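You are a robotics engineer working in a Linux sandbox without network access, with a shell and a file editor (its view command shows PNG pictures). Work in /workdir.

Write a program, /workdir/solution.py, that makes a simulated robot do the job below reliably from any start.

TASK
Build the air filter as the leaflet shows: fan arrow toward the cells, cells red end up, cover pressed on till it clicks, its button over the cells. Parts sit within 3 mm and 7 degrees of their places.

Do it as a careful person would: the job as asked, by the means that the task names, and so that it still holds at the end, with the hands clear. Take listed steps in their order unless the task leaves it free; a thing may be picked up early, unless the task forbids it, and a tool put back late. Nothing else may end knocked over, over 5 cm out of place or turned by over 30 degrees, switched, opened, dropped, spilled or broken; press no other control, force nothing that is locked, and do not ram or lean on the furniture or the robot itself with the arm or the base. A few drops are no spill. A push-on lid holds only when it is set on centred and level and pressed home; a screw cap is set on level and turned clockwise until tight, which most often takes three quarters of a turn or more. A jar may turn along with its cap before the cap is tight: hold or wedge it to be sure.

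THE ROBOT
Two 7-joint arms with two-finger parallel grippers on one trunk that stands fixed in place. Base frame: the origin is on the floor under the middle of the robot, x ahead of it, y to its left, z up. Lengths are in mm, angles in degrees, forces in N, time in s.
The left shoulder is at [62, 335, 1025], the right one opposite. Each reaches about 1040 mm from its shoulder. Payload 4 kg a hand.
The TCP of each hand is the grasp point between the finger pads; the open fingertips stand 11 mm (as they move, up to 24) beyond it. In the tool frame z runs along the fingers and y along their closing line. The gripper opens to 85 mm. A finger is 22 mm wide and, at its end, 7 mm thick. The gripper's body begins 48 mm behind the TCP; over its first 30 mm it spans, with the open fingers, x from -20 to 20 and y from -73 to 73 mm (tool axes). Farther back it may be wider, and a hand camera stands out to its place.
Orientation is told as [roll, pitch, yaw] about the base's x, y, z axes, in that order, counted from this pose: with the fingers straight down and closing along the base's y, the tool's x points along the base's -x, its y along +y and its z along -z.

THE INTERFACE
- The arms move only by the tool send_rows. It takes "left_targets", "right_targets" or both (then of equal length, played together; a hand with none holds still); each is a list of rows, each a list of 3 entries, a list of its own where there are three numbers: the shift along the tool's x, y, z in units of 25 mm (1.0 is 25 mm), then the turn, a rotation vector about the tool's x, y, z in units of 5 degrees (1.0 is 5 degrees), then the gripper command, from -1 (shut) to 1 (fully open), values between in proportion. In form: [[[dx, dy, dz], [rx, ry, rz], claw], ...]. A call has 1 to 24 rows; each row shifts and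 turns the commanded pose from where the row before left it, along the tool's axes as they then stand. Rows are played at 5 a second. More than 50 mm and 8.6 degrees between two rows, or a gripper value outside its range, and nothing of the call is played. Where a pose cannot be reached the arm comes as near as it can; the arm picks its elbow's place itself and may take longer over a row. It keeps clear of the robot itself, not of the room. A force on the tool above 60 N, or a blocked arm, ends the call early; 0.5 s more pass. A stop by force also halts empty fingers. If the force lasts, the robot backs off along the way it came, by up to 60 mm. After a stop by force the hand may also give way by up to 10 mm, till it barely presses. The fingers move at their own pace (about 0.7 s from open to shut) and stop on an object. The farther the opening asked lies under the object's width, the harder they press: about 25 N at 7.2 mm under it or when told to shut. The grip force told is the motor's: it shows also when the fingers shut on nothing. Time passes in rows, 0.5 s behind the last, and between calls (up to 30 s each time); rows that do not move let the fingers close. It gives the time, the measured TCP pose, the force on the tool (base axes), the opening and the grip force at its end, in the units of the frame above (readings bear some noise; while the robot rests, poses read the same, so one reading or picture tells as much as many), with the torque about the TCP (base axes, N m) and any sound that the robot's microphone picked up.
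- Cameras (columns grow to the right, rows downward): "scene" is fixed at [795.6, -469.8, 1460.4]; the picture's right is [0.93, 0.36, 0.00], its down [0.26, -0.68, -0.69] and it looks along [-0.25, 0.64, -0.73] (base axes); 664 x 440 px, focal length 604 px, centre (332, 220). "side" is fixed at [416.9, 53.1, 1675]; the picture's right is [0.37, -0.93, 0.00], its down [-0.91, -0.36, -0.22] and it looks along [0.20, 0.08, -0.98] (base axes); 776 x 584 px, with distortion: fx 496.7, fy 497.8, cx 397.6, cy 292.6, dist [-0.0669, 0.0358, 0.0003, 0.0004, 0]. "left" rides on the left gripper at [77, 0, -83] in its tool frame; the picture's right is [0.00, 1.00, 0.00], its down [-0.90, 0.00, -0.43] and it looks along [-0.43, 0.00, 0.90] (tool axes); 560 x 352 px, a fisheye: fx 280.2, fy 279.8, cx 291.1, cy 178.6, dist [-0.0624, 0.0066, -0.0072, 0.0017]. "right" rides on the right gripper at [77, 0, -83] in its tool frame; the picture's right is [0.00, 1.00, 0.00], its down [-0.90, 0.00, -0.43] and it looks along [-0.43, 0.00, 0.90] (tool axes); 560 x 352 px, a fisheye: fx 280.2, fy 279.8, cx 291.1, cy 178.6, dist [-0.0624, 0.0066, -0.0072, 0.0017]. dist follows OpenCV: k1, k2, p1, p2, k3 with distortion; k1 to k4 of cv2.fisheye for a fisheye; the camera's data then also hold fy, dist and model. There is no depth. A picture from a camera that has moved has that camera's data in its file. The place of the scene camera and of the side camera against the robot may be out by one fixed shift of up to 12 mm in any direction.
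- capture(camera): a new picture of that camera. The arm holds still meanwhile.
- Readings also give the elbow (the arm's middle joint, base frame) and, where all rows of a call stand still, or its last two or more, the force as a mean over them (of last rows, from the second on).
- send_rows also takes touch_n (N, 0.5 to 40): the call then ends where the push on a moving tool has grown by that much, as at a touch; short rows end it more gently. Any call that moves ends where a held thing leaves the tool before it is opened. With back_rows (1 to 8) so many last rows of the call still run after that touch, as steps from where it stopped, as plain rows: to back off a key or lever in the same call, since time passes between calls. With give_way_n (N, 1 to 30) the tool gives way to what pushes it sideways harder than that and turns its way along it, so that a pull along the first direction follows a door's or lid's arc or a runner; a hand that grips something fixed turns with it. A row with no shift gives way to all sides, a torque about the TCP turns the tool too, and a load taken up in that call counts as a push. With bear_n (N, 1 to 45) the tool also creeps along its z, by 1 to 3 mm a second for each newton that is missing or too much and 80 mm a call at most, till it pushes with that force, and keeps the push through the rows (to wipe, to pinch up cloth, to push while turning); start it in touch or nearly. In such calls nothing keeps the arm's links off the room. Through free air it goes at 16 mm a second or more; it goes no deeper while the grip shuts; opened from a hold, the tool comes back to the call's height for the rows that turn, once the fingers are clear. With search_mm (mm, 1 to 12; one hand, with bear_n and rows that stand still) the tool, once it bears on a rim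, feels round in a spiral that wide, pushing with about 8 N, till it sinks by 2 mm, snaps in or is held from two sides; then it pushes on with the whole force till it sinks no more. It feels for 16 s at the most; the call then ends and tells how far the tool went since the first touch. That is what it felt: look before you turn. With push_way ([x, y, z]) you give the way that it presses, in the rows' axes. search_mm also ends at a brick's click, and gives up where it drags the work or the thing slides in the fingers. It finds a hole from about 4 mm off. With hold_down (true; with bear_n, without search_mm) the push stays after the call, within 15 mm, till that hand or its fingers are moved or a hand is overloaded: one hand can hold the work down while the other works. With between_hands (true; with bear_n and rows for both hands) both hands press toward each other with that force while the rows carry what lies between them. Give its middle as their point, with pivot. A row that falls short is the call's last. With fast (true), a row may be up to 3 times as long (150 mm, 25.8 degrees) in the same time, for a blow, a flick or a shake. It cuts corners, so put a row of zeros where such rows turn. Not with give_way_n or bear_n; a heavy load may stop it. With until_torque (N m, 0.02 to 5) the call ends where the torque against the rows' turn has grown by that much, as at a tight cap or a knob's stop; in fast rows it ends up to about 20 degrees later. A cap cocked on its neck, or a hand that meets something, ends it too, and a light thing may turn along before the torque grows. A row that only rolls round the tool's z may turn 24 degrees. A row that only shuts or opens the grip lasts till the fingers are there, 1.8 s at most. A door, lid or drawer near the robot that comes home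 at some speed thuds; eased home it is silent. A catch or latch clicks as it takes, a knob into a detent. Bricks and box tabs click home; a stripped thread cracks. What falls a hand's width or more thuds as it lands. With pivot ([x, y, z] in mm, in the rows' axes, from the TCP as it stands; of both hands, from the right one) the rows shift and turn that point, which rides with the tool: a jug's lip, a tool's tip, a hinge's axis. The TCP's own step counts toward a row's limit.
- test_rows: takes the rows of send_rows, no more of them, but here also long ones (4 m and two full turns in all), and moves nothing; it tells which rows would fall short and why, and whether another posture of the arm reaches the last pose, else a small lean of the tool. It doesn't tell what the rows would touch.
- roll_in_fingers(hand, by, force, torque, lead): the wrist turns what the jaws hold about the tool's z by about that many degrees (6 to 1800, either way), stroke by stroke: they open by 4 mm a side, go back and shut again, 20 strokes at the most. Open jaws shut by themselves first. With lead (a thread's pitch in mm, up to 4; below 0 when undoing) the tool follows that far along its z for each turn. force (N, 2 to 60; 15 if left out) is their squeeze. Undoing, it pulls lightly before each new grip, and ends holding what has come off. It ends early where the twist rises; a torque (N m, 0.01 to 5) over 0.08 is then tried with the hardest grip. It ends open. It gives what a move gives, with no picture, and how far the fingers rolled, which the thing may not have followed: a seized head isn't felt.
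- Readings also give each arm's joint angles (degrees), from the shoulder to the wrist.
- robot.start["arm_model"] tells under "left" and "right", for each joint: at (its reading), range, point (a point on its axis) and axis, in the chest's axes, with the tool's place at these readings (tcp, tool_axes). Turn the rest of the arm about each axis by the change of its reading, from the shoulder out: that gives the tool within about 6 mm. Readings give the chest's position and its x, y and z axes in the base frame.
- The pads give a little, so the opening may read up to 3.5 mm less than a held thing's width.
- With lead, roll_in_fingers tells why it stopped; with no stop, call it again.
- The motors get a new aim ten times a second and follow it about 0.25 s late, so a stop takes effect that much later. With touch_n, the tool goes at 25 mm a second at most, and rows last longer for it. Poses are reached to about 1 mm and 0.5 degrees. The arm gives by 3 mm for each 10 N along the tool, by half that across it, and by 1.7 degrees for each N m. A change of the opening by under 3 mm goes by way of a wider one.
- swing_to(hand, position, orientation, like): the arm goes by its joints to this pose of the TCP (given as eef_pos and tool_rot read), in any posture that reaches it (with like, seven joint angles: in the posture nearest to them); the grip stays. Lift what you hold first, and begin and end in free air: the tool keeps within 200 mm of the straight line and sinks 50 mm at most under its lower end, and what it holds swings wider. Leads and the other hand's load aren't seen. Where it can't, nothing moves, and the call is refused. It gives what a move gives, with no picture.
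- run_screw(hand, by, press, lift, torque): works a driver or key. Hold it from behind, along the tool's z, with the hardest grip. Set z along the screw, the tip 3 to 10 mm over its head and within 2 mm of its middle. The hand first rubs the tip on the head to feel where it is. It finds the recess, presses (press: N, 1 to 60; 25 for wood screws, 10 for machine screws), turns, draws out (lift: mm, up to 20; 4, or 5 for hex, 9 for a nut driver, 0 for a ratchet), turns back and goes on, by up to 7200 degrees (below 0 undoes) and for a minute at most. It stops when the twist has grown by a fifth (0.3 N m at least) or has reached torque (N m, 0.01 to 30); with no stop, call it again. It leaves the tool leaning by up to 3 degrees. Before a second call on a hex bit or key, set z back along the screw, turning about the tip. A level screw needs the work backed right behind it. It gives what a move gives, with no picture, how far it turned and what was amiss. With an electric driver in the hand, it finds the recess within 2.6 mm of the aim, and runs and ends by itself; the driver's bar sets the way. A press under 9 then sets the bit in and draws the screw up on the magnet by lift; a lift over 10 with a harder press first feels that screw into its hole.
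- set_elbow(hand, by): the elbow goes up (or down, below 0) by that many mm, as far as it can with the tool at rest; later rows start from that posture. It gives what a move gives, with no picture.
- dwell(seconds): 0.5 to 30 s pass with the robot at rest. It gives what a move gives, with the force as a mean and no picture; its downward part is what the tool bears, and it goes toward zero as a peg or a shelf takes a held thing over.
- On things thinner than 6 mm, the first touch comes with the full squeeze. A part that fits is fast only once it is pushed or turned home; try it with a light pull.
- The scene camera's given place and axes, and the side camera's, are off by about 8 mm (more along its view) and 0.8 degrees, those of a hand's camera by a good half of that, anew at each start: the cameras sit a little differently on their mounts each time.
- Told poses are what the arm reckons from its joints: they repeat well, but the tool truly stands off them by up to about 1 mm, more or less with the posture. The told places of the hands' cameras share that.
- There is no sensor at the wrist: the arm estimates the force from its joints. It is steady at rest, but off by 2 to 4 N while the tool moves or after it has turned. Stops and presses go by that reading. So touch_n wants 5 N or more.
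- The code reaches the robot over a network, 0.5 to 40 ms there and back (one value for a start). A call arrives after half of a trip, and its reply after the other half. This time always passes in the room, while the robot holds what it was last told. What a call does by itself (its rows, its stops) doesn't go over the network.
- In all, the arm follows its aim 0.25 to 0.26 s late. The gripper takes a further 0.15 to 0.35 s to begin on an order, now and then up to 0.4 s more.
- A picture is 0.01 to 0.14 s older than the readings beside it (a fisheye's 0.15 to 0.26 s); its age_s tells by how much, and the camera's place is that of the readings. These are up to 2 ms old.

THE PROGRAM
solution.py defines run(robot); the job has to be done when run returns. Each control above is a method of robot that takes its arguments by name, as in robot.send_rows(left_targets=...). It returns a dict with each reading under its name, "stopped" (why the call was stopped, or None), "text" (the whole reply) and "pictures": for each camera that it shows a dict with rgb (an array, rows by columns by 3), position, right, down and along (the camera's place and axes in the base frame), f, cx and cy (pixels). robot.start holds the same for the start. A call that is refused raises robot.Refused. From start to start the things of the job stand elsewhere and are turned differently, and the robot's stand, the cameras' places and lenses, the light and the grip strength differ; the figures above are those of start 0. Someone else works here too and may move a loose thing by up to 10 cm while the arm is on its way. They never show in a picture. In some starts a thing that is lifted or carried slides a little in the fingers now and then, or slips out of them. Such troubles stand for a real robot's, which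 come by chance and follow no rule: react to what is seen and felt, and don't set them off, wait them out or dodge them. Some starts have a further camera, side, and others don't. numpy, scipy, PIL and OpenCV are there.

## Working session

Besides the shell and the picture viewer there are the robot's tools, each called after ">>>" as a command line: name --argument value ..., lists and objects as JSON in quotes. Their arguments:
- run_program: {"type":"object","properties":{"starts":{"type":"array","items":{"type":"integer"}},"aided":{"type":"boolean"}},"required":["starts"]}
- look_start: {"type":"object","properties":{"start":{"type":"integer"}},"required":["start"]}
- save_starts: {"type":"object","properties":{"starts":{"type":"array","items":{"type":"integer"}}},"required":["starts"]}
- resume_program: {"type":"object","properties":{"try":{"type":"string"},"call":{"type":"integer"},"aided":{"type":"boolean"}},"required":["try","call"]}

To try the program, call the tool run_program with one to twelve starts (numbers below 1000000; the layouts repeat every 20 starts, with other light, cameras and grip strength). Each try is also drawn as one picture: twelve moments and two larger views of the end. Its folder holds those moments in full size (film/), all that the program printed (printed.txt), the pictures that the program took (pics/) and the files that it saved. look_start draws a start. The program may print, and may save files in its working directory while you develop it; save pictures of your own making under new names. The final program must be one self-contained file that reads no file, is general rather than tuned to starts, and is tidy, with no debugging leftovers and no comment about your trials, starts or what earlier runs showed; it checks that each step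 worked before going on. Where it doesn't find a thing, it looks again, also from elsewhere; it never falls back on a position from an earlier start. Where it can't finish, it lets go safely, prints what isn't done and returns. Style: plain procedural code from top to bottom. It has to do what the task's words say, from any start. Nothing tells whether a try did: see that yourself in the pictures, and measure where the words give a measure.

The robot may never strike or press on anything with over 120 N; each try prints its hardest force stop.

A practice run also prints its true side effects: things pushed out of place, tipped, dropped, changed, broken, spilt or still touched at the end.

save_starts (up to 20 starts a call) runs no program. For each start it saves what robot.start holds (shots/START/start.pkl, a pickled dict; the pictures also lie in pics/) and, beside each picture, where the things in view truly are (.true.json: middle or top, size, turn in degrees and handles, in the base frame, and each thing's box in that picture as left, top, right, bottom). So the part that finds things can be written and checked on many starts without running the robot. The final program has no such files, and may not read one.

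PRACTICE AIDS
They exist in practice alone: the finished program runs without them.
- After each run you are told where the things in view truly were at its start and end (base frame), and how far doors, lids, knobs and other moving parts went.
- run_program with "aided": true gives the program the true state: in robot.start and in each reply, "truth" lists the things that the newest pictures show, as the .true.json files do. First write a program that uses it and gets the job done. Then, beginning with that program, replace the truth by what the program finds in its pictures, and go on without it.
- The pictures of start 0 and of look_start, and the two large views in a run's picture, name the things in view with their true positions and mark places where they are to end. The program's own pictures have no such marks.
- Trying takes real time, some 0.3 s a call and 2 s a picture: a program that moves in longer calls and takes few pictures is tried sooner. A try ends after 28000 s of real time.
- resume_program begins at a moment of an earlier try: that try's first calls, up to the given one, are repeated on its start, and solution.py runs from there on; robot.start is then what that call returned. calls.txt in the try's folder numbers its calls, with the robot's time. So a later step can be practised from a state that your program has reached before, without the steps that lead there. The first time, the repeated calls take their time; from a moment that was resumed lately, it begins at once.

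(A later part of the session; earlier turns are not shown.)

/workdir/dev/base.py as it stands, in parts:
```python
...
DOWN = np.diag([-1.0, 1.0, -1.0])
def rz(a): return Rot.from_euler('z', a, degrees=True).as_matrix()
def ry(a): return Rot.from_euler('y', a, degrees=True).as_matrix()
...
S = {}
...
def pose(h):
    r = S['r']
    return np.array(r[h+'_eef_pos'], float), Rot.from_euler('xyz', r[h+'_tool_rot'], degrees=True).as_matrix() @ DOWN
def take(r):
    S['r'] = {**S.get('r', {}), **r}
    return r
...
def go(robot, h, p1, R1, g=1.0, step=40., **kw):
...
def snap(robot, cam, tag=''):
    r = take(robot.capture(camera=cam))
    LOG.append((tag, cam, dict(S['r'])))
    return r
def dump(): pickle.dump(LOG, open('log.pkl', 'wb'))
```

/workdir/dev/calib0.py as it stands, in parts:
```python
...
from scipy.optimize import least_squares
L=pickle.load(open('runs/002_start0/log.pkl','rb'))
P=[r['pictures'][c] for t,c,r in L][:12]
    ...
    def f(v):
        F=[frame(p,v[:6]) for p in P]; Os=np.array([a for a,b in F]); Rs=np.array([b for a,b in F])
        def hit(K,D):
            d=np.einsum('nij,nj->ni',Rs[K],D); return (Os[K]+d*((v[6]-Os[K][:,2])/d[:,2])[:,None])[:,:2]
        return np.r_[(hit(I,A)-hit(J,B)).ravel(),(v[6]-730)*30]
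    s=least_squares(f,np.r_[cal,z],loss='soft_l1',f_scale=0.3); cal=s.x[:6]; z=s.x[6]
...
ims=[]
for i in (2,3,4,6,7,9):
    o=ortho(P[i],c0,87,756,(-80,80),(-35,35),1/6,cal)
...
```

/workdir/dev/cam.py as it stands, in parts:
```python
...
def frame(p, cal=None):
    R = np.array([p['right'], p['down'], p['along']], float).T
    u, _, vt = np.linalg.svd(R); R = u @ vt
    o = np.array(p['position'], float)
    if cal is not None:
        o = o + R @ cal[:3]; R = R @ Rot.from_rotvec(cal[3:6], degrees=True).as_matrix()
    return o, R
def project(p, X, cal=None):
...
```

View /workdir/v/a.png

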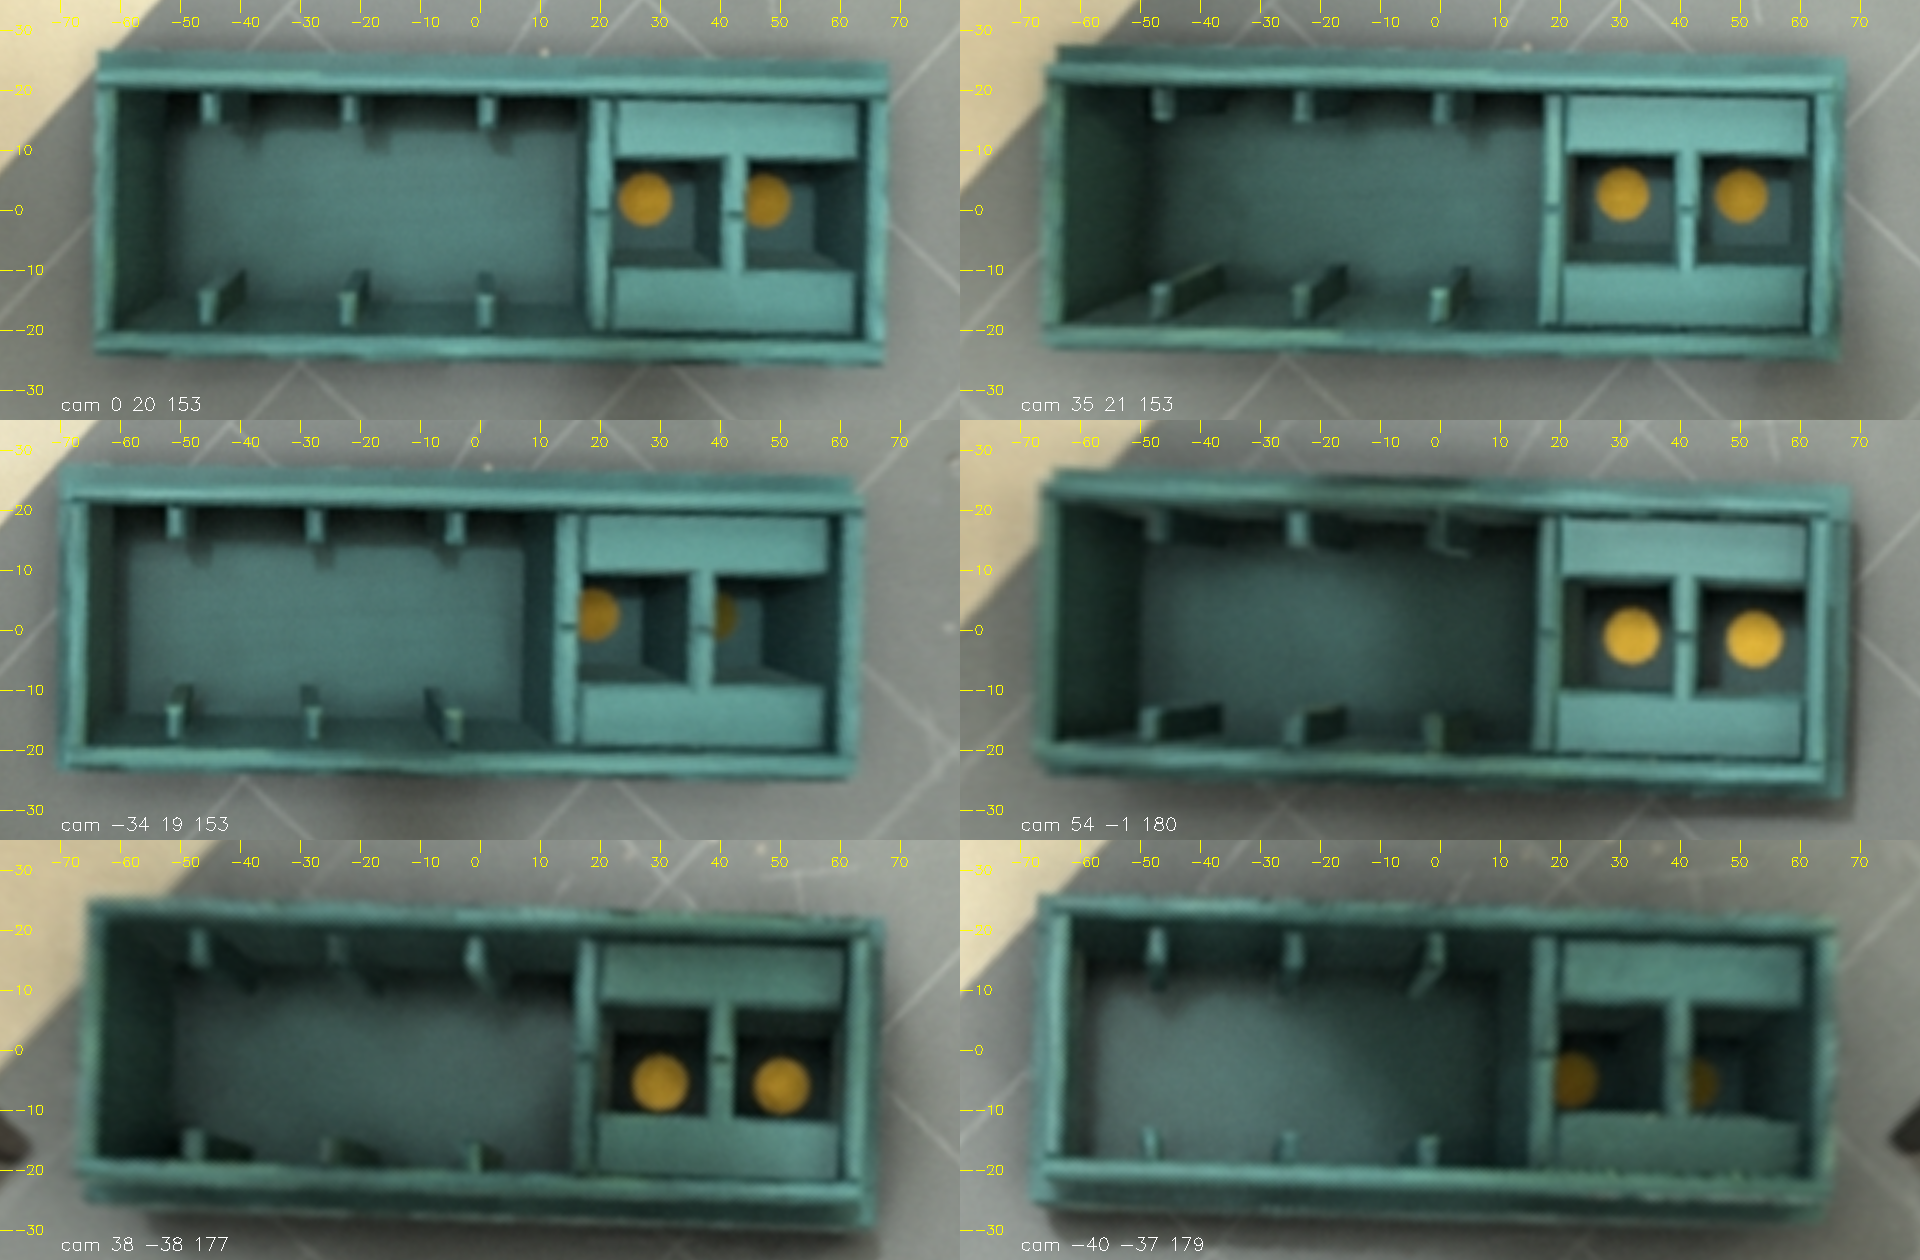

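```bash
cd /workdir; cat dev/base.py > solution.py; cat >> solution.py <<'EOF'
def run(robot):
    take(robot.start)
    hc = np.array([629,-50,743.])
    h = 'right'
    go(robot, h, hc+[0,0,150], DOWN)
    def view(p, R):
        go(robot, h, p, R); a = pose(h)[0]
        take(robot.dwell(seconds=0.6)); print('   drift', (pose(h)[0]-a).round(2), S['r']['right_force']); snap(robot, h)
    for dx, dy, dz in [(0,0,150),(20,0,50),(77,0,35),(77,45,35),(77,-45,35),(77,20,35),(77,-22,35)]:
        view(hc+[dx,dy,dz], DOWN)
    go(robot, h, hc+[0,0,100], DOWN)
    for yaw in (-45,-93,-135,-183,-228,-273):
        view(hc+[0,0,50]+rz(yaw)@[30,0,0], rz(yaw)@DOWN)
    view(hc+[0,0,50], rz(-183)@ry(-25)@DOWN)
    view(hc+[-30,0,50], rz(-183)@ry(25)@DOWN)
    view(hc+[0,0,50], rz(-93)@ry(-25)@DOWN)
    view(hc+[0,0,50], rz(-93)@ry(25)@DOWN)
    view(hc+[0,0,50], rz(0)@ry(-25)@DOWN)
    view(hc+[0,0,50], rz(0)@ry(15)@DOWN)
    view(hc+[-20,0,30], rz(0)@ry(-35)@DOWN)
    print('small corrections')
    tgt = np.array([660,40,820.])
    R = rz(-100)@DOWN
    for k in range(5): go(robot, h, tgt, R)
    print('zero rows')
    for k in range(3):
        take(robot.send_rows(right_targets=[[[0,0,0],[0,0,0],1]])); print(pose(h)[0], S['r']['right_tool_rot'])
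    print('0.3 steps')
    for k in range(8):
        take(robot.send_rows(right_targets=[[[0.3/25,0,0],[0,0,0],1]])); print(pose(h)[0], S['r']['right_tool_rot'])
    for k in range(8):
        take(robot.send_rows(right_targets=[[[-0.3/25,0,0],[0,0,0],1]])); print(pose(h)[0], S['r']['right_tool_rot'])
    tgt = np.array([560,130,820.])
    go(robot, h, tgt, R)
    for g in (-1, -0.55, -0.05, 0.3, 1):
        take(robot.send_rows(right_targets=[[[0,0,0],[0,0,0],g]]))
        go(robot, h, [560,130,762], R, g)
        go(robot, h, [560,130,735], R, g, step=2, touch_n=6)
        print(g, S['r']['right_width'], S['r']['right_eef_pos'], S['r']['right_force'], S['r']['stopped'])
        take(robot.dwell(seconds=0.6)); print(S['r']['right_eef_pos'], S['r']['right_force'])
        go(robot, h, [560,130,775], R, g)
    dump()
EOF
```

```text
(no output)
```

>>> run_program --starts '[0]'

```text
start 0: the program ran to its end; ended at 116 s after 112 calls; force stops 0; side effects: none; picture: runs/003_start0/film.png
truly, at the start (base frame, mm): filter housing middle [629.0, -50.0, 743.0], turned 87.0 degrees; dust filter middle [495.0, 34.0, 750.0], turned -68.0 degrees; carbon block middle [471.0, 149.0, 750.0], turned 122.0 degrees; carbon block middle [740.0, 211.0, 750.0], turned 177.0 degrees; filter fan middle [670.0, 233.0, 750.0], turned 97.0 degrees; battery cell middle [609.0, 80.0, 748.0], turned 91.0 degrees; battery cell middle [750.0, -74.0, 748.0], turned -125.0 degrees; filter cover middle [781.0, 93.0, 745.0], turned -133.0 degrees; air filter leaflet middle [854.0, 303.0, 863.0], turned -45.0 degrees; yellow cloth middle [846.0, -246.0, 747.0], its own corners [[797.0, -245.0, 731.0], [872.0, -301.0, 731.0], [927.0, -258.0, 731.0], [819.0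, -123.0, 731.0]], 27% lying open
truly, at the end (base frame, mm): filter housing middle [629.0, -50.0, 743.0], turned 87.0 degrees; dust filter middle [495.0, 34.0, 750.0], turned -68.0 degrees; carbon block middle [471.0, 149.0, 750.0], turned 122.0 degrees; carbon block middle [740.0, 211.0, 750.0], turned 177.0 degrees; filter fan middle [670.0, 233.0, 750.0], turned 97.0 degrees; battery cell middle [609.0, 80.0, 748.0], turned 91.0 degrees; battery cell middle [750.0, -74.0, 748.0], turned -125.0 degrees; filter cover middle [781.0, 93.0, 745.0], turned -133.0 degrees; air filter leaflet middle [854.0, 303.0, 863.0], turned -45.0 degrees; green tray middle [958.0, -53.0, 742.0], turned -45.0 degrees
-0.1 ] [40.0, 68.1, -8.0, 44.5, 8.0, 67.9, 33.9] t 93.9 []
-0.55 18.9 [559.2, 130.1, 754.3] [-1.1, -0.3, 2.7] stopped in row 7 (right hand): the force on the tool changed by as much as was asked; the commanded pose now lies on the row's line, as far along as the tool got
[559.3, 130.2, 754.3] [-0.7, -0.4, 1.0]
right err [ 0.3  0.4 -0.9] [0. 0. 0.] [39.9, 66.8, -8.1, 43.8, 7.9, 69.8, 34.1] t 95.8 []
right err [ 0.5 -0.4 -0.2] [0. 0. 0.] [39.9, 67.5, -8.1, 44.5, 8.0, 68.3, 34.0] t 97.6 []
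stopped stopped in row 9 (right hand): the force on the tool changed by as much as was asked; the commanded pose now lies on the row's line, as far along as the tool got
right err [ 0.   0.1 17.7] [0. 0. 0.] [39.9, 68.2, -8.0, 44.7, 8.1, 67.5, 34.0] t 99.9 []
-0.05 40.6 [560.0, 130.1, 752.7] [-2.2, 1.4, 0.0] stopped in row 9 (right hand): the force on the tool changed by as much as was asked; the commanded pose now lies on the row's line, as far along as the tool got
[560.2, 130.2, 752.7] [-1.9, 1.3, -1.0]
right err [ 0.  -0.8 -0.1] [ 0.1  -0.02 -0.  ] [39.8, 66.5, -8.2, 44.3, 8.0, 69.5, 34.1] t 101.9 []
right err [0.2 1.  0.1] [ 0.1  -0.02 -0.  ] [39.9, 67.6, -8.1, 44.3, 8.0, 68.4, 34.0] t 103.7 []
stopped stopped in row 10 (right hand): the force on the tool changed by as much as was asked; the commanded pose now lies on the row's line, as far along as the tool got
right err [-0.2 -0.4 15.2] [0. 0. 0.] [39.9, 68.4, -8.1, 44.8, 8.1, 67.2, 34.0] t 106.3 []
0.3 55.7 [559.8, 129.6, 750.2] [-0.4, 0.2, 1.7] stopped in row 10 (right hand): the force on the tool changed by as much as was asked; the commanded pose now lies on the row's line, as far along as the tool got
[559.7, 130.7, 750.3] [-0.5, 0.1, 1.1]
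right err [-0.1 -1.1 -0.7] [0. 0. 0.] [39.8, 66.5, -8.2, 44.5, 8.0, 69.4, 34.1] t 108.2 []
right err [ 0.   0.4 -0.1] [0. 0. 0.] [39.9, 67.5, -8.1, 44.5, 8.1, 68.3, 34.0] t 110.4 []
stopped stopped in row 14 (right hand): the force on the tool changed by as much as was asked; the commanded pose now lies on the row's line, as far along as the tool got
right err [0.2 0.7 6.3] [0. 0. 0.] [39.9, 69.2, -8.1, 44.8, 8.2, 66.4, 33.9] t 113.9 []
1 85.1 [560.2, 130.7, 741.3] [1.4, 0.1, 1.0] stopped in row 14 (right hand): the force on the tool changed by as much as was asked; the commanded pose now lies on the row's line, as far along as the tool got
[560.2, 130.7, 741.3] [1.6, 0.7, 1.2]
right err [-0.8 -0.4 -0.2] [ 0.1  -0.02 -0.  ] [39.8, 66.4, -8.3, 44.5, 8.1, 69.3, 34.0] t 115.9 []
```

```bash
cd /workdir; cut -c1-170 runs/003_start0/printed.txt | head -85; sed -i "s#runs/002_start0#runs/003_start0#; s#\[:12\]##; s#for i in (2,3,4,6,7,9)#for i in (2,3,4,5,6,8)#; s#(v\[6\]-730)\*30#(v[6]-730)*0.1#" dev/calib0.py; python3 dev/calib0.py
```

```text
right err [-0.1  0.4  0.2] [-0.2  0.2  0. ] [11.8, 57.6, -40.4, 51.8, 33.8, 80.2, 137.0] t 1.7 []
right err [-0.4  0.   0.5] [0. 0. 0.] [11.6, 57.4, -40.5, 52.4, 33.8, 79.8, 136.9] t 2.5 []
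   drift [0.  0.  0.1] [0.0, -0.1, -0.8]
right err [1.3 0.4 0. ] [ 0.1 -0.2  0. ] [11.9, 65.7, -37.8, 52.9, 36.3, 70.8, 136.9] t 4.7 []
   drift [-0.3 -0.1 -0.1] [0.3, 0.3, -0.7]
right err [ 0.  -0.3 -0.2] [0.2 0.  0. ] [15.4, 74.7, -37.1, 31.4, 36.1, 79.7, 146.0] t 6.8 []
   drift [ 0.  -0.4 -0.1] [-0.4, 2.1, 0.4]
right err [-0.6  0.6 -0.9] [-0.1  0.3 -0.1] [22.8, 80.2, -36.1, 15.8, 35.5, 87.2, 147.8] t 8.9 []
   drift [ 0.9 -0.2  1. ] [0.8, -0.9, 0.9]
right err [-0.3  0.5 -0.2] [0.  0.  0.4] [10.2, 71.6, -36.4, 39.7, 35.5, 75.8, 147.2] t 11.2 []
   drift [ 0.2 -0.5  0.1] [0.0, 0.0, 1.0]
right err [ 0.6 -0.3  0.1] [-0.1  0.  -0.3] [18.6, 76.6, -35.4, 25.7, 34.7, 82.4, 146.4] t 13.2 []
   drift [-0.5  0.5  0.4] [0.0, 0.5, -0.5]
right err [-0.2 -0.1 -0.2] [ 0.1 -0.1  0.3] [12.4, 73.2, -38.2, 36.2, 37.2, 77.7, 146.0] t 15.3 []
   drift [0.2 0.  0.1] [-0.4, 0.1, 1.4]
right err [0.8 0.2 0.9] [ 0.1 -0.2 -0.3] [11.1, 60.1, -39.5, 56.5, 35.1, 73.4, 135.1] t 17.7 []
right err [-0.11  0.11 -1.4 ] [-0.07  0.49  0.  ] [12.4, 63.2, -29.4, 55.0, 28.0, 68.2, 96.9] t 19.4 []
   drift [-0.2 -0.1  0.6] [-2.3, 0.5, 0.1]
right err [-0.53 -0.34 -0.7 ] [ 0.   0.  -0.2] [15.2, 57.7, -19.0, 63.9, 18.3, 61.1, 52.1] t 22.5 []
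   drift [0.2 0.1 0.3] [-1.9, 0.1, 0.5]
right err [0.31 0.31 0.7 ] [ 0.07  0.07 -0.  ] [20.7, 54.7, -9.2, 67.9, 8.7, 58.1, 14.3] t 25.4 []
   drift [ 0.1 -0.1  0. ] [-3.4, -0.4, 1.0]
right err [-0.14 -0.17 -0.1 ] [-0.09  0.11 -0.1 ] [28.8, 54.4, 2.8, 67.7, -2.6, 58.0, -28.9] t 28.4 []
   drift [ 0.  -0.2  0. ] [-2.5, 0.7, 0.4]
right err [ 0.17  0.51 -0.4 ] [ 0.06 -0.22 -0.3 ] [34.9, 56.9, 13.7, 63.0, -13.0, 61.2, -69.3] t 31.2 []
   drift [-0.1  0.2  0.2] [-3.3, 2.0, 0.2]
right err [-0.27  0.34 -1.  ] [-0.1  -0.09  0.2 ] [37.8, 61.0, 23.6, 55.8, -22.2, 67.0, -109.6] t 34.1 []
   drift [ 0.3 -0.8  0.2] [-4.0, 1.8, 0.2]
right err [0.  4.  0.4] [ -2.91  -2.86 -12.06] [21.3, 84.0, 4.7, 3.7, -16.3, 111.1, -39.0] t 38.1 []
   drift [-0.3 -0.1 -0.5] [-5.1, 0.0, 1.4]
right err [-0.4 -0.2  0.7] [ 0.55  0.07 -0.05] [50.0, 47.3, 24.6, 96.3, -8.6, 19.1, -31.5] t 41.8 []
   drift [ 0.1  0.1 -0.4] [-2.8, 0.0, 1.2]
right err [0.  0.4 0.9] [ 0.2  -0.01  0.2 ] [36.0, 72.5, 2.6, 31.5, 17.0, 91.7, 50.5] t 46.1 []
   drift [-0.3 -0.2 -0.2] [-3.0, -0.6, 2.1]
right err [-0.4  0.4 -0.1] [-0.59  0.12 -0.06] [2.6, 56.7, -24.8, 74.9, -3.7, 43.0, 74.1] t 49.2 []
   drift [ 0.2  0.1 -0.2] [-1.8, 0.3, 1.6]
right err [-1.   0.3 -0.6] [0.18 0.2  0.48] [26.3, 48.3, -9.9, 90.6, 47.2, 27.4, 109.0] t 53.5 []
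   drift [ 0.1  0.2 -0.2] [0.2, -0.3, 0.8]
right err [1.1 0.4 1. ] [ 0.1  -0.2  -0.03] [16.4, 74.5, -33.8, 29.4, 24.9, 93.2, 148.0] t 56.5 []
   drift [-0.1 -0.4 -0.3] [-0.2, 1.7, 1.6]
right err [-0.3 -1.1  0. ] [ 0.16 -0.   -0.09] [53.1, 50.6, 25.1, 103.8, 72.8, 3.2, 66.6] t 60.2 []
   drift [ 0.5  0.9 -0.2] [-0.6, -0.9, 1.0]
small corrections
right err [-0.7 -0.9 -0.5] [-0.3   0.05  0.1 ] [29.9, 69.6, -8.1, 28.7, 7.9, 82.1, 46.2] t 64.8 []
right err [0.4 0.7 0.3] [0.23 0.16 0.  ] [29.7, 69.9, -8.4, 27.9, 7.6, 82.4, 46.4] t 65.5 []
right err [ 0.   0.  -0.1] [-0.2   0.03  0.  ] [30.0, 69.8, -8.1, 28.1, 7.9, 82.4, 46.2] t 66.2 []
right err [ 0.   0.  -0.2] [-0.2   0.03  0.  ] [29.9, 69.9, -8.1, 28.0, 7.8, 82.5, 46.2] t 66.9 []
right err [-0.1  0.   0. ] [ 0.46 -0.28 -0.  ] [29.6, 69.0, -8.4, 30.1, 7.7, 80.7, 46.2] t 67.6 []
zero rows
[659.9  40.  820.1] [0.2, 0.5, -100.0]
[659.9  40.  820. ] [0.2, 0.5, -100.0]
[659.9  40.  820. ] [0.2, 0.5, -100.0]
0.3 steps
[659.9  40.  820. ] [0.2, 0.5, -100.0]
[659.9  40.  820. ] [0.2, 0.5, -100.0]
[659.7  41.1 820.1] [0.2, 0.5, -100.0]
[659.7  41.  819.9] [0.2, 0.5, -100.0]
[660.7  41.3 820.1] [0.2, 0.5, -100.0]
[660.5  41.3 819.8] [0.2, 0.5, -100.0]
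[660.1  42.4 819.8] [0.2, 0.5, -100.0]
[660.1  42.3 819.6] [0.2, 0.5, -100.0]
[660.1  42.3 819.8] [0.2, 0.5, -100.0]
[660.1  42.3 819.8] [0.2, 0.5, -100.0]
[660.4  41.3 819.6] [0.2, 0.5, -100.0]
[660.4  41.5 819.9] [0.2, 0.5, -100.0]
[659.4  40.9 819.8] [0.2, 0.5, -100.0]
[659.5  40.9 820.1] [0.2, 0.5, -100.0]
[659.9  39.9 819.8] [0.2, 0.5, -100.0]
[659.9  40.  820. ] [0.2, 0.5, -100.0]
right err [ 0.2 -0.5  0.1] [-0.08  0.12 -0.1 ] [40.0, 64.0, -8.2, 41.3, 7.6, 75.2, 34.4] t 83.2 []
right err [-0.1 -0.6 -0.6] [-0.18  0.13 -0.1 ] [39.9, 67.7, -8.0, 44.2, 7.9, 68.8, 34.0] t 86.4 []
stopped stopped in row 7 (right hand): the force on the tool changed by as much as was asked; the commanded pose now lies on the row's line, as far along as the tool got
right err [ 0.2 -0.3 19. ] [-0.08  0.12 -0.1 ] [39.9, 68.2, -8.0, 44.3, 7.9, 68.0, 34.1] t 88.4 []
-1 0.0 [560.2, 129.7, 754.0] [-0.4, -1.9, 1.9] stopped in row 7 (right hand): the force on the tool changed by as much as was asked; the commanded pose now lies on the ro
[560.3, 129.9, 754.0] [-0.3, -1.3, 1.3]
right err [-0.5 -0.8 -0.1] [ 0.05 -0.31 -0.1 ] [39.9, 66.2, -8.0, 45.1, 8.0, 68.9, 33.9] t 90.2 []
right err [ 0.1  0.3 -0.2] [-0.08  0.12 -0.1 ] [40.0, 67.8, -8.0, 44.0, 7.9, 68.8, 34.0] t 92.1 []
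stopped stopped in row 7 (right hand): the force on the tool changed by as much as was asked; the commanded pose now lies on the row's line, as far along as the tool got
right err [-0.8  0.1 19.3] [-0.08  0.12 -0.1 ] [40.0, 68.1, -8.0, 44.5, 8.0, 67.9, 33.9] t 93.9 []
-0.55 18.9 [559.2, 130.1, 754.3] [-1.1, -0.3, 2.7] stopped in row 7 (right hand): the force on the tool changed by as much as was asked; the commanded pose now lies on th
[559.3, 130.2, 754.3] [-0.7, -0.4, 1.0]
right err [ 0.3  0.4 -0.9] [0. 0. 0.] [39.9, 66.8, -8.1, 43.8, 7.9, 69.8, 34.1] t 95.8 []
right err [ 0.5 -0.4 -0.2] [0. 0. 0.] [39.9, 67.5, -8.1, 44.5, 8.0, 68.3, 34.0] t 97.6 []
stopped stopped in row 9 (right hand): the force on the tool changed by as much as was asked; the commanded pose now lies on the row's line, as far along as the tool got
right err [ 0.   0.1 17.7] [0. 0. 0.] [39.9, 68.2, -8.0, 44.7, 8.1, 67.5, 34.0] t 99.9 []
1817 [ 1.9000e-01  4.1200e+00 -9.2900e+00  3.7000e-01  4.4000e-01  2.1000e-01
  7.3019e+02] 0.1496928753097464 0.4037589098030821
[[-0.03, -0.32], [0.07, 0.33], [0.12, -0.02], [-0.04, 0.07], [-0.03, 0.11], [0.23, 0.05], [-0.09, -0.15], [-0.0, -0.03], [0.13, 0.09], [0.04, 0.13], [-0.09, 0.06], [0.09, -0.04], [-0.09, 0.2], [-0.0, -0.18], [0.03, -0.12], [-0.08, 0.0], [-0.12, 0.03], [-0.05, 0.01], [0.01, 0.09], [0.0, 0.12]]
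2080 [ 1.9000e-01  4.1100e+00 -9.2500e+00  3.8000e-01  4.4000e-01  2.2000e-01
  7.3016e+02] 0.13422400864210715 0.4014023737245864
[[-0.05, -0.33], [0.08, 0.34], [0.08, -0.04], [-0.04, 0.09], [-0.05, 0.11], [0.22, 0.02], [-0.07, -0.17], [-0.0, -0.01], [0.13, 0.08], [0.02, 0.09], [-0.07, 0.02], [0.07, -0.05], [-0.06, 0.18], [0.02, -0.2], [0.02, -0.14], [-0.06, 0.01], [-0.15, 0.04], [0.01, -0.05], [-0.01, 0.06], [-0.04, 0.15]]
2111 [ 1.9000e-01  4.1100e+00 -9.2600e+00  3.8000e-01  4.4000e-01  2.2000e-01
  7.3015e+02] 0.13279463340325037 0.4035856130110233
[[-0.05, -0.33], [0.08, 0.34], [0.08, -0.04], [-0.05, 0.09], [-0.05, 0.1], [0.21, 0.02], [-0.08, -0.18], [-0.01, -0.01], [0.12, 0.07], [0.01, 0.14], [-0.07, 0.02], [0.1, -0.05], [-0.06, 0.18], [0.01, -0.19], [0.02, -0.14], [-0.06, -0.0], [-0.14, 0.04], [0.01, -0.05], [-0.01, 0.06], [-0.03, 0.15]]
```

View /workdir/v/a.png

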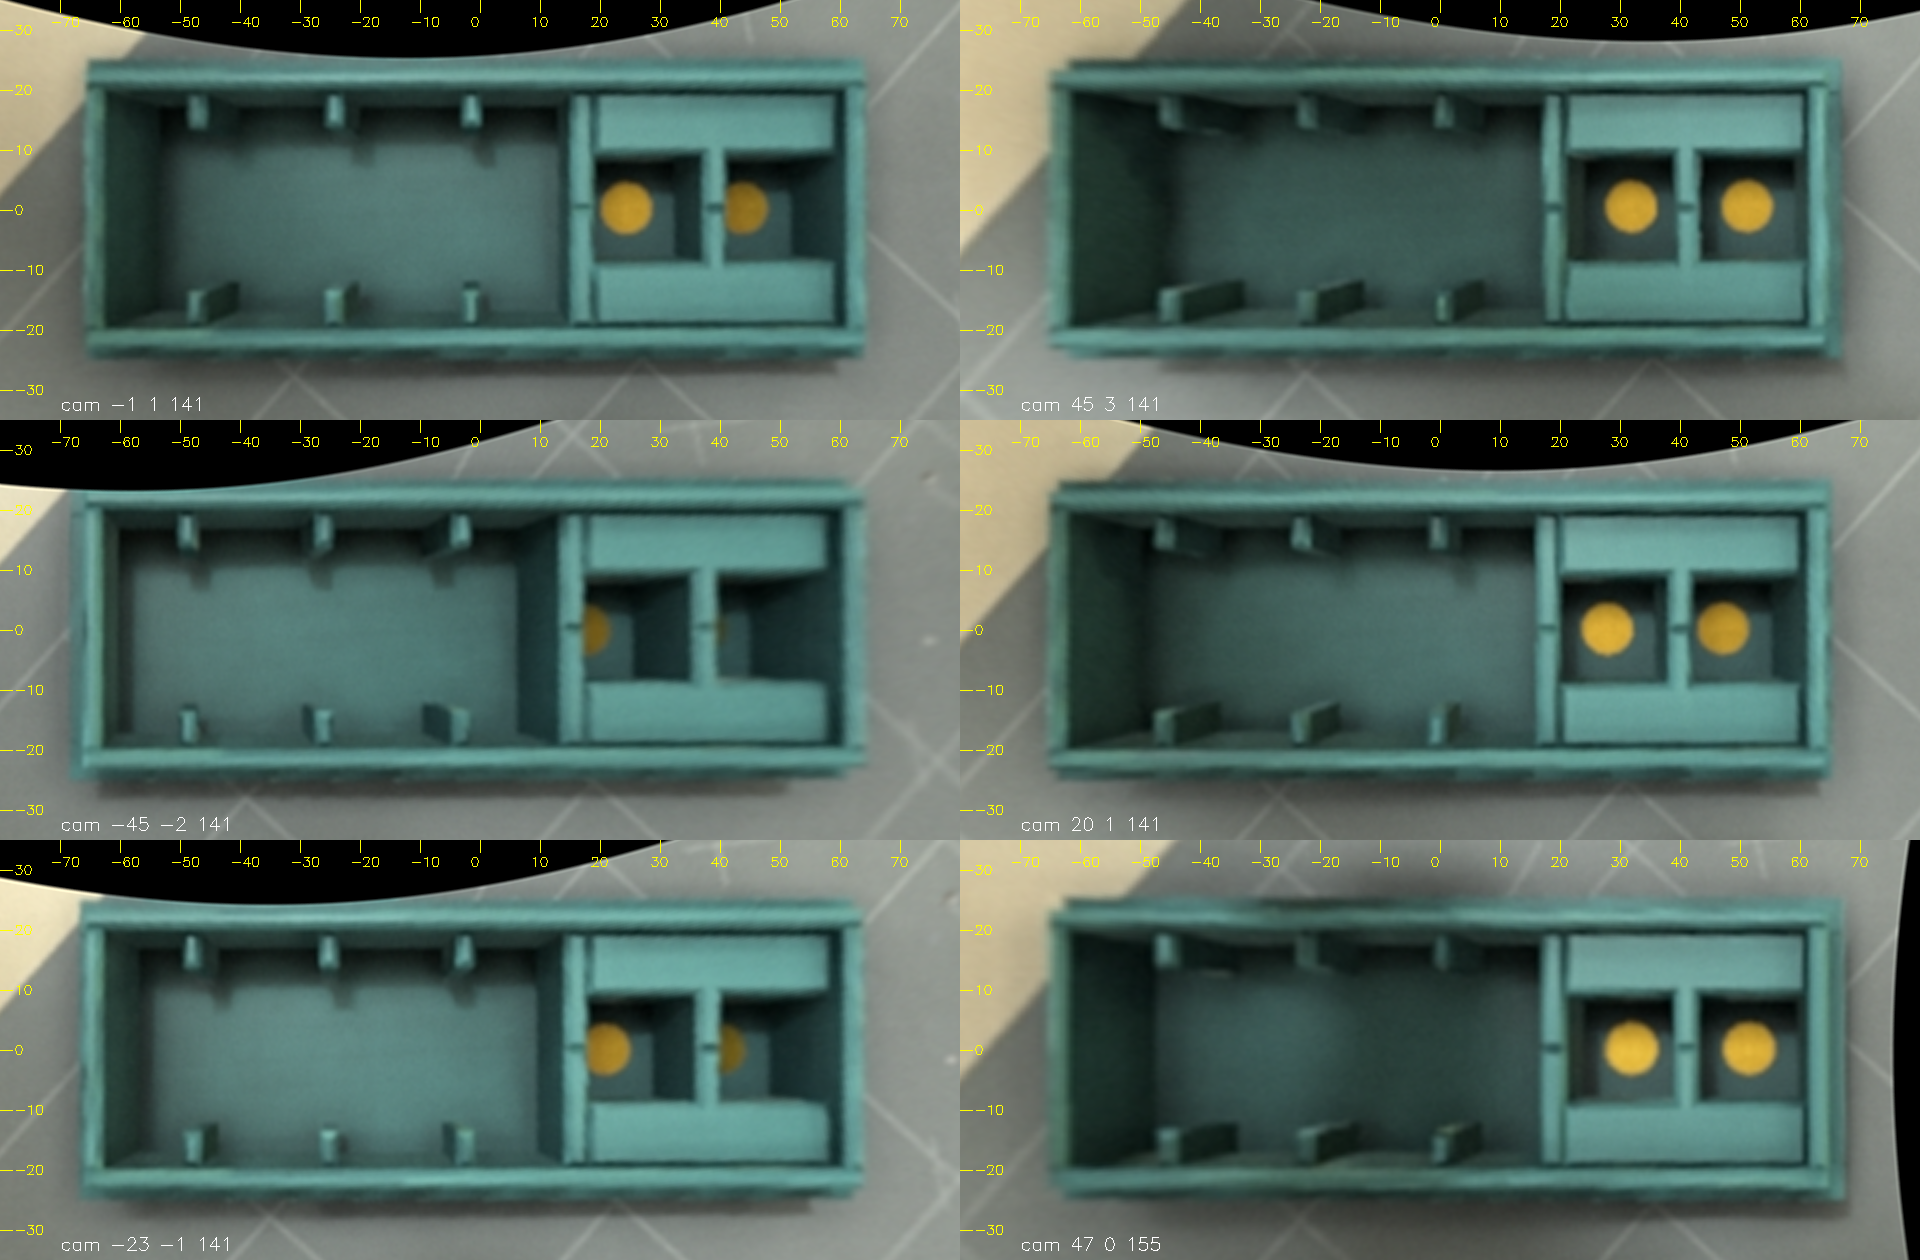

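```bash
cd /workdir; python3 -c "
import sys; sys.path.insert(0,'dev')
from cam import *
L=pickle.load(open('runs/003_start0/log.pkl','rb'))
P=[r['pictures'][c] for t,c,r in L]
cal=np.load('dev/cal0.npy')
a=np.radians(87); M=np.array([[np.cos(a),-np.sin(a),0],[np.sin(a),np.cos(a),0],[0,0,1]]); c=np.array([629,-50.7,730.15])
ims=[]
for i,ax,v in ((19,1,27),(17,1,27),(14,1,-27),(16,0,69.5),(15,0,69.5)):
    p=P[i]; o=(frame(p,cal)[0]-c)@M; print(i,o.round())
    s,z=np.meshgrid(np.arange(-80,80,1/6),np.arange(50,-8,-1/6))
    X=np.stack([s,0*s+v,z],-1) if ax==1 else np.stack([0*s+v,s,z],-1)
    uv=project(p,X@M.T+c,cal).astype(np.float32)
    o=cv2.remap(p['rgb'],uv[...,0],uv[...,1],cv2.INTER_CUBIC)
    o=np.clip(o*1.5,0,255).astype(np.uint8)
    for x in range(-70,71,10):
        cv2.line(o,((x+80)*6,0),((x+80)*6,12),(255,255,0),1); cv2.putText(o,str(x),((x+80)*6-10,26),0,0.45,(255,0,0))
    for y in range(0,41,10):
        cv2.line(o,(0,(50-y)*6),(12,(50-y)*6),(255,0,0),1); cv2.putText(o,str(y),(14,(50-y)*6+4),0,0.45,(255,0,0))
    ims.append(o)
s=pickle.load(open('shots/17/start.pkl','rb'))['pictures']['scene']['rgb'][:174,120:600]
ims.append(cv2.resize(s,(960,348),interpolation=cv2.INTER_CUBIC))
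cv2.imwrite('v/a.png',np.vstack([np.hstack(ims[i:i+2]) for i in (0,2,4)])[:,:,::-1])
"
```

```text
19 [ -7. 137.  74.]
17 [ -6. 110. 114.]
14 [ -3.  -0. 180.]
16 [ 32.   0. 179.]
15 [109.   1. 115.]
```

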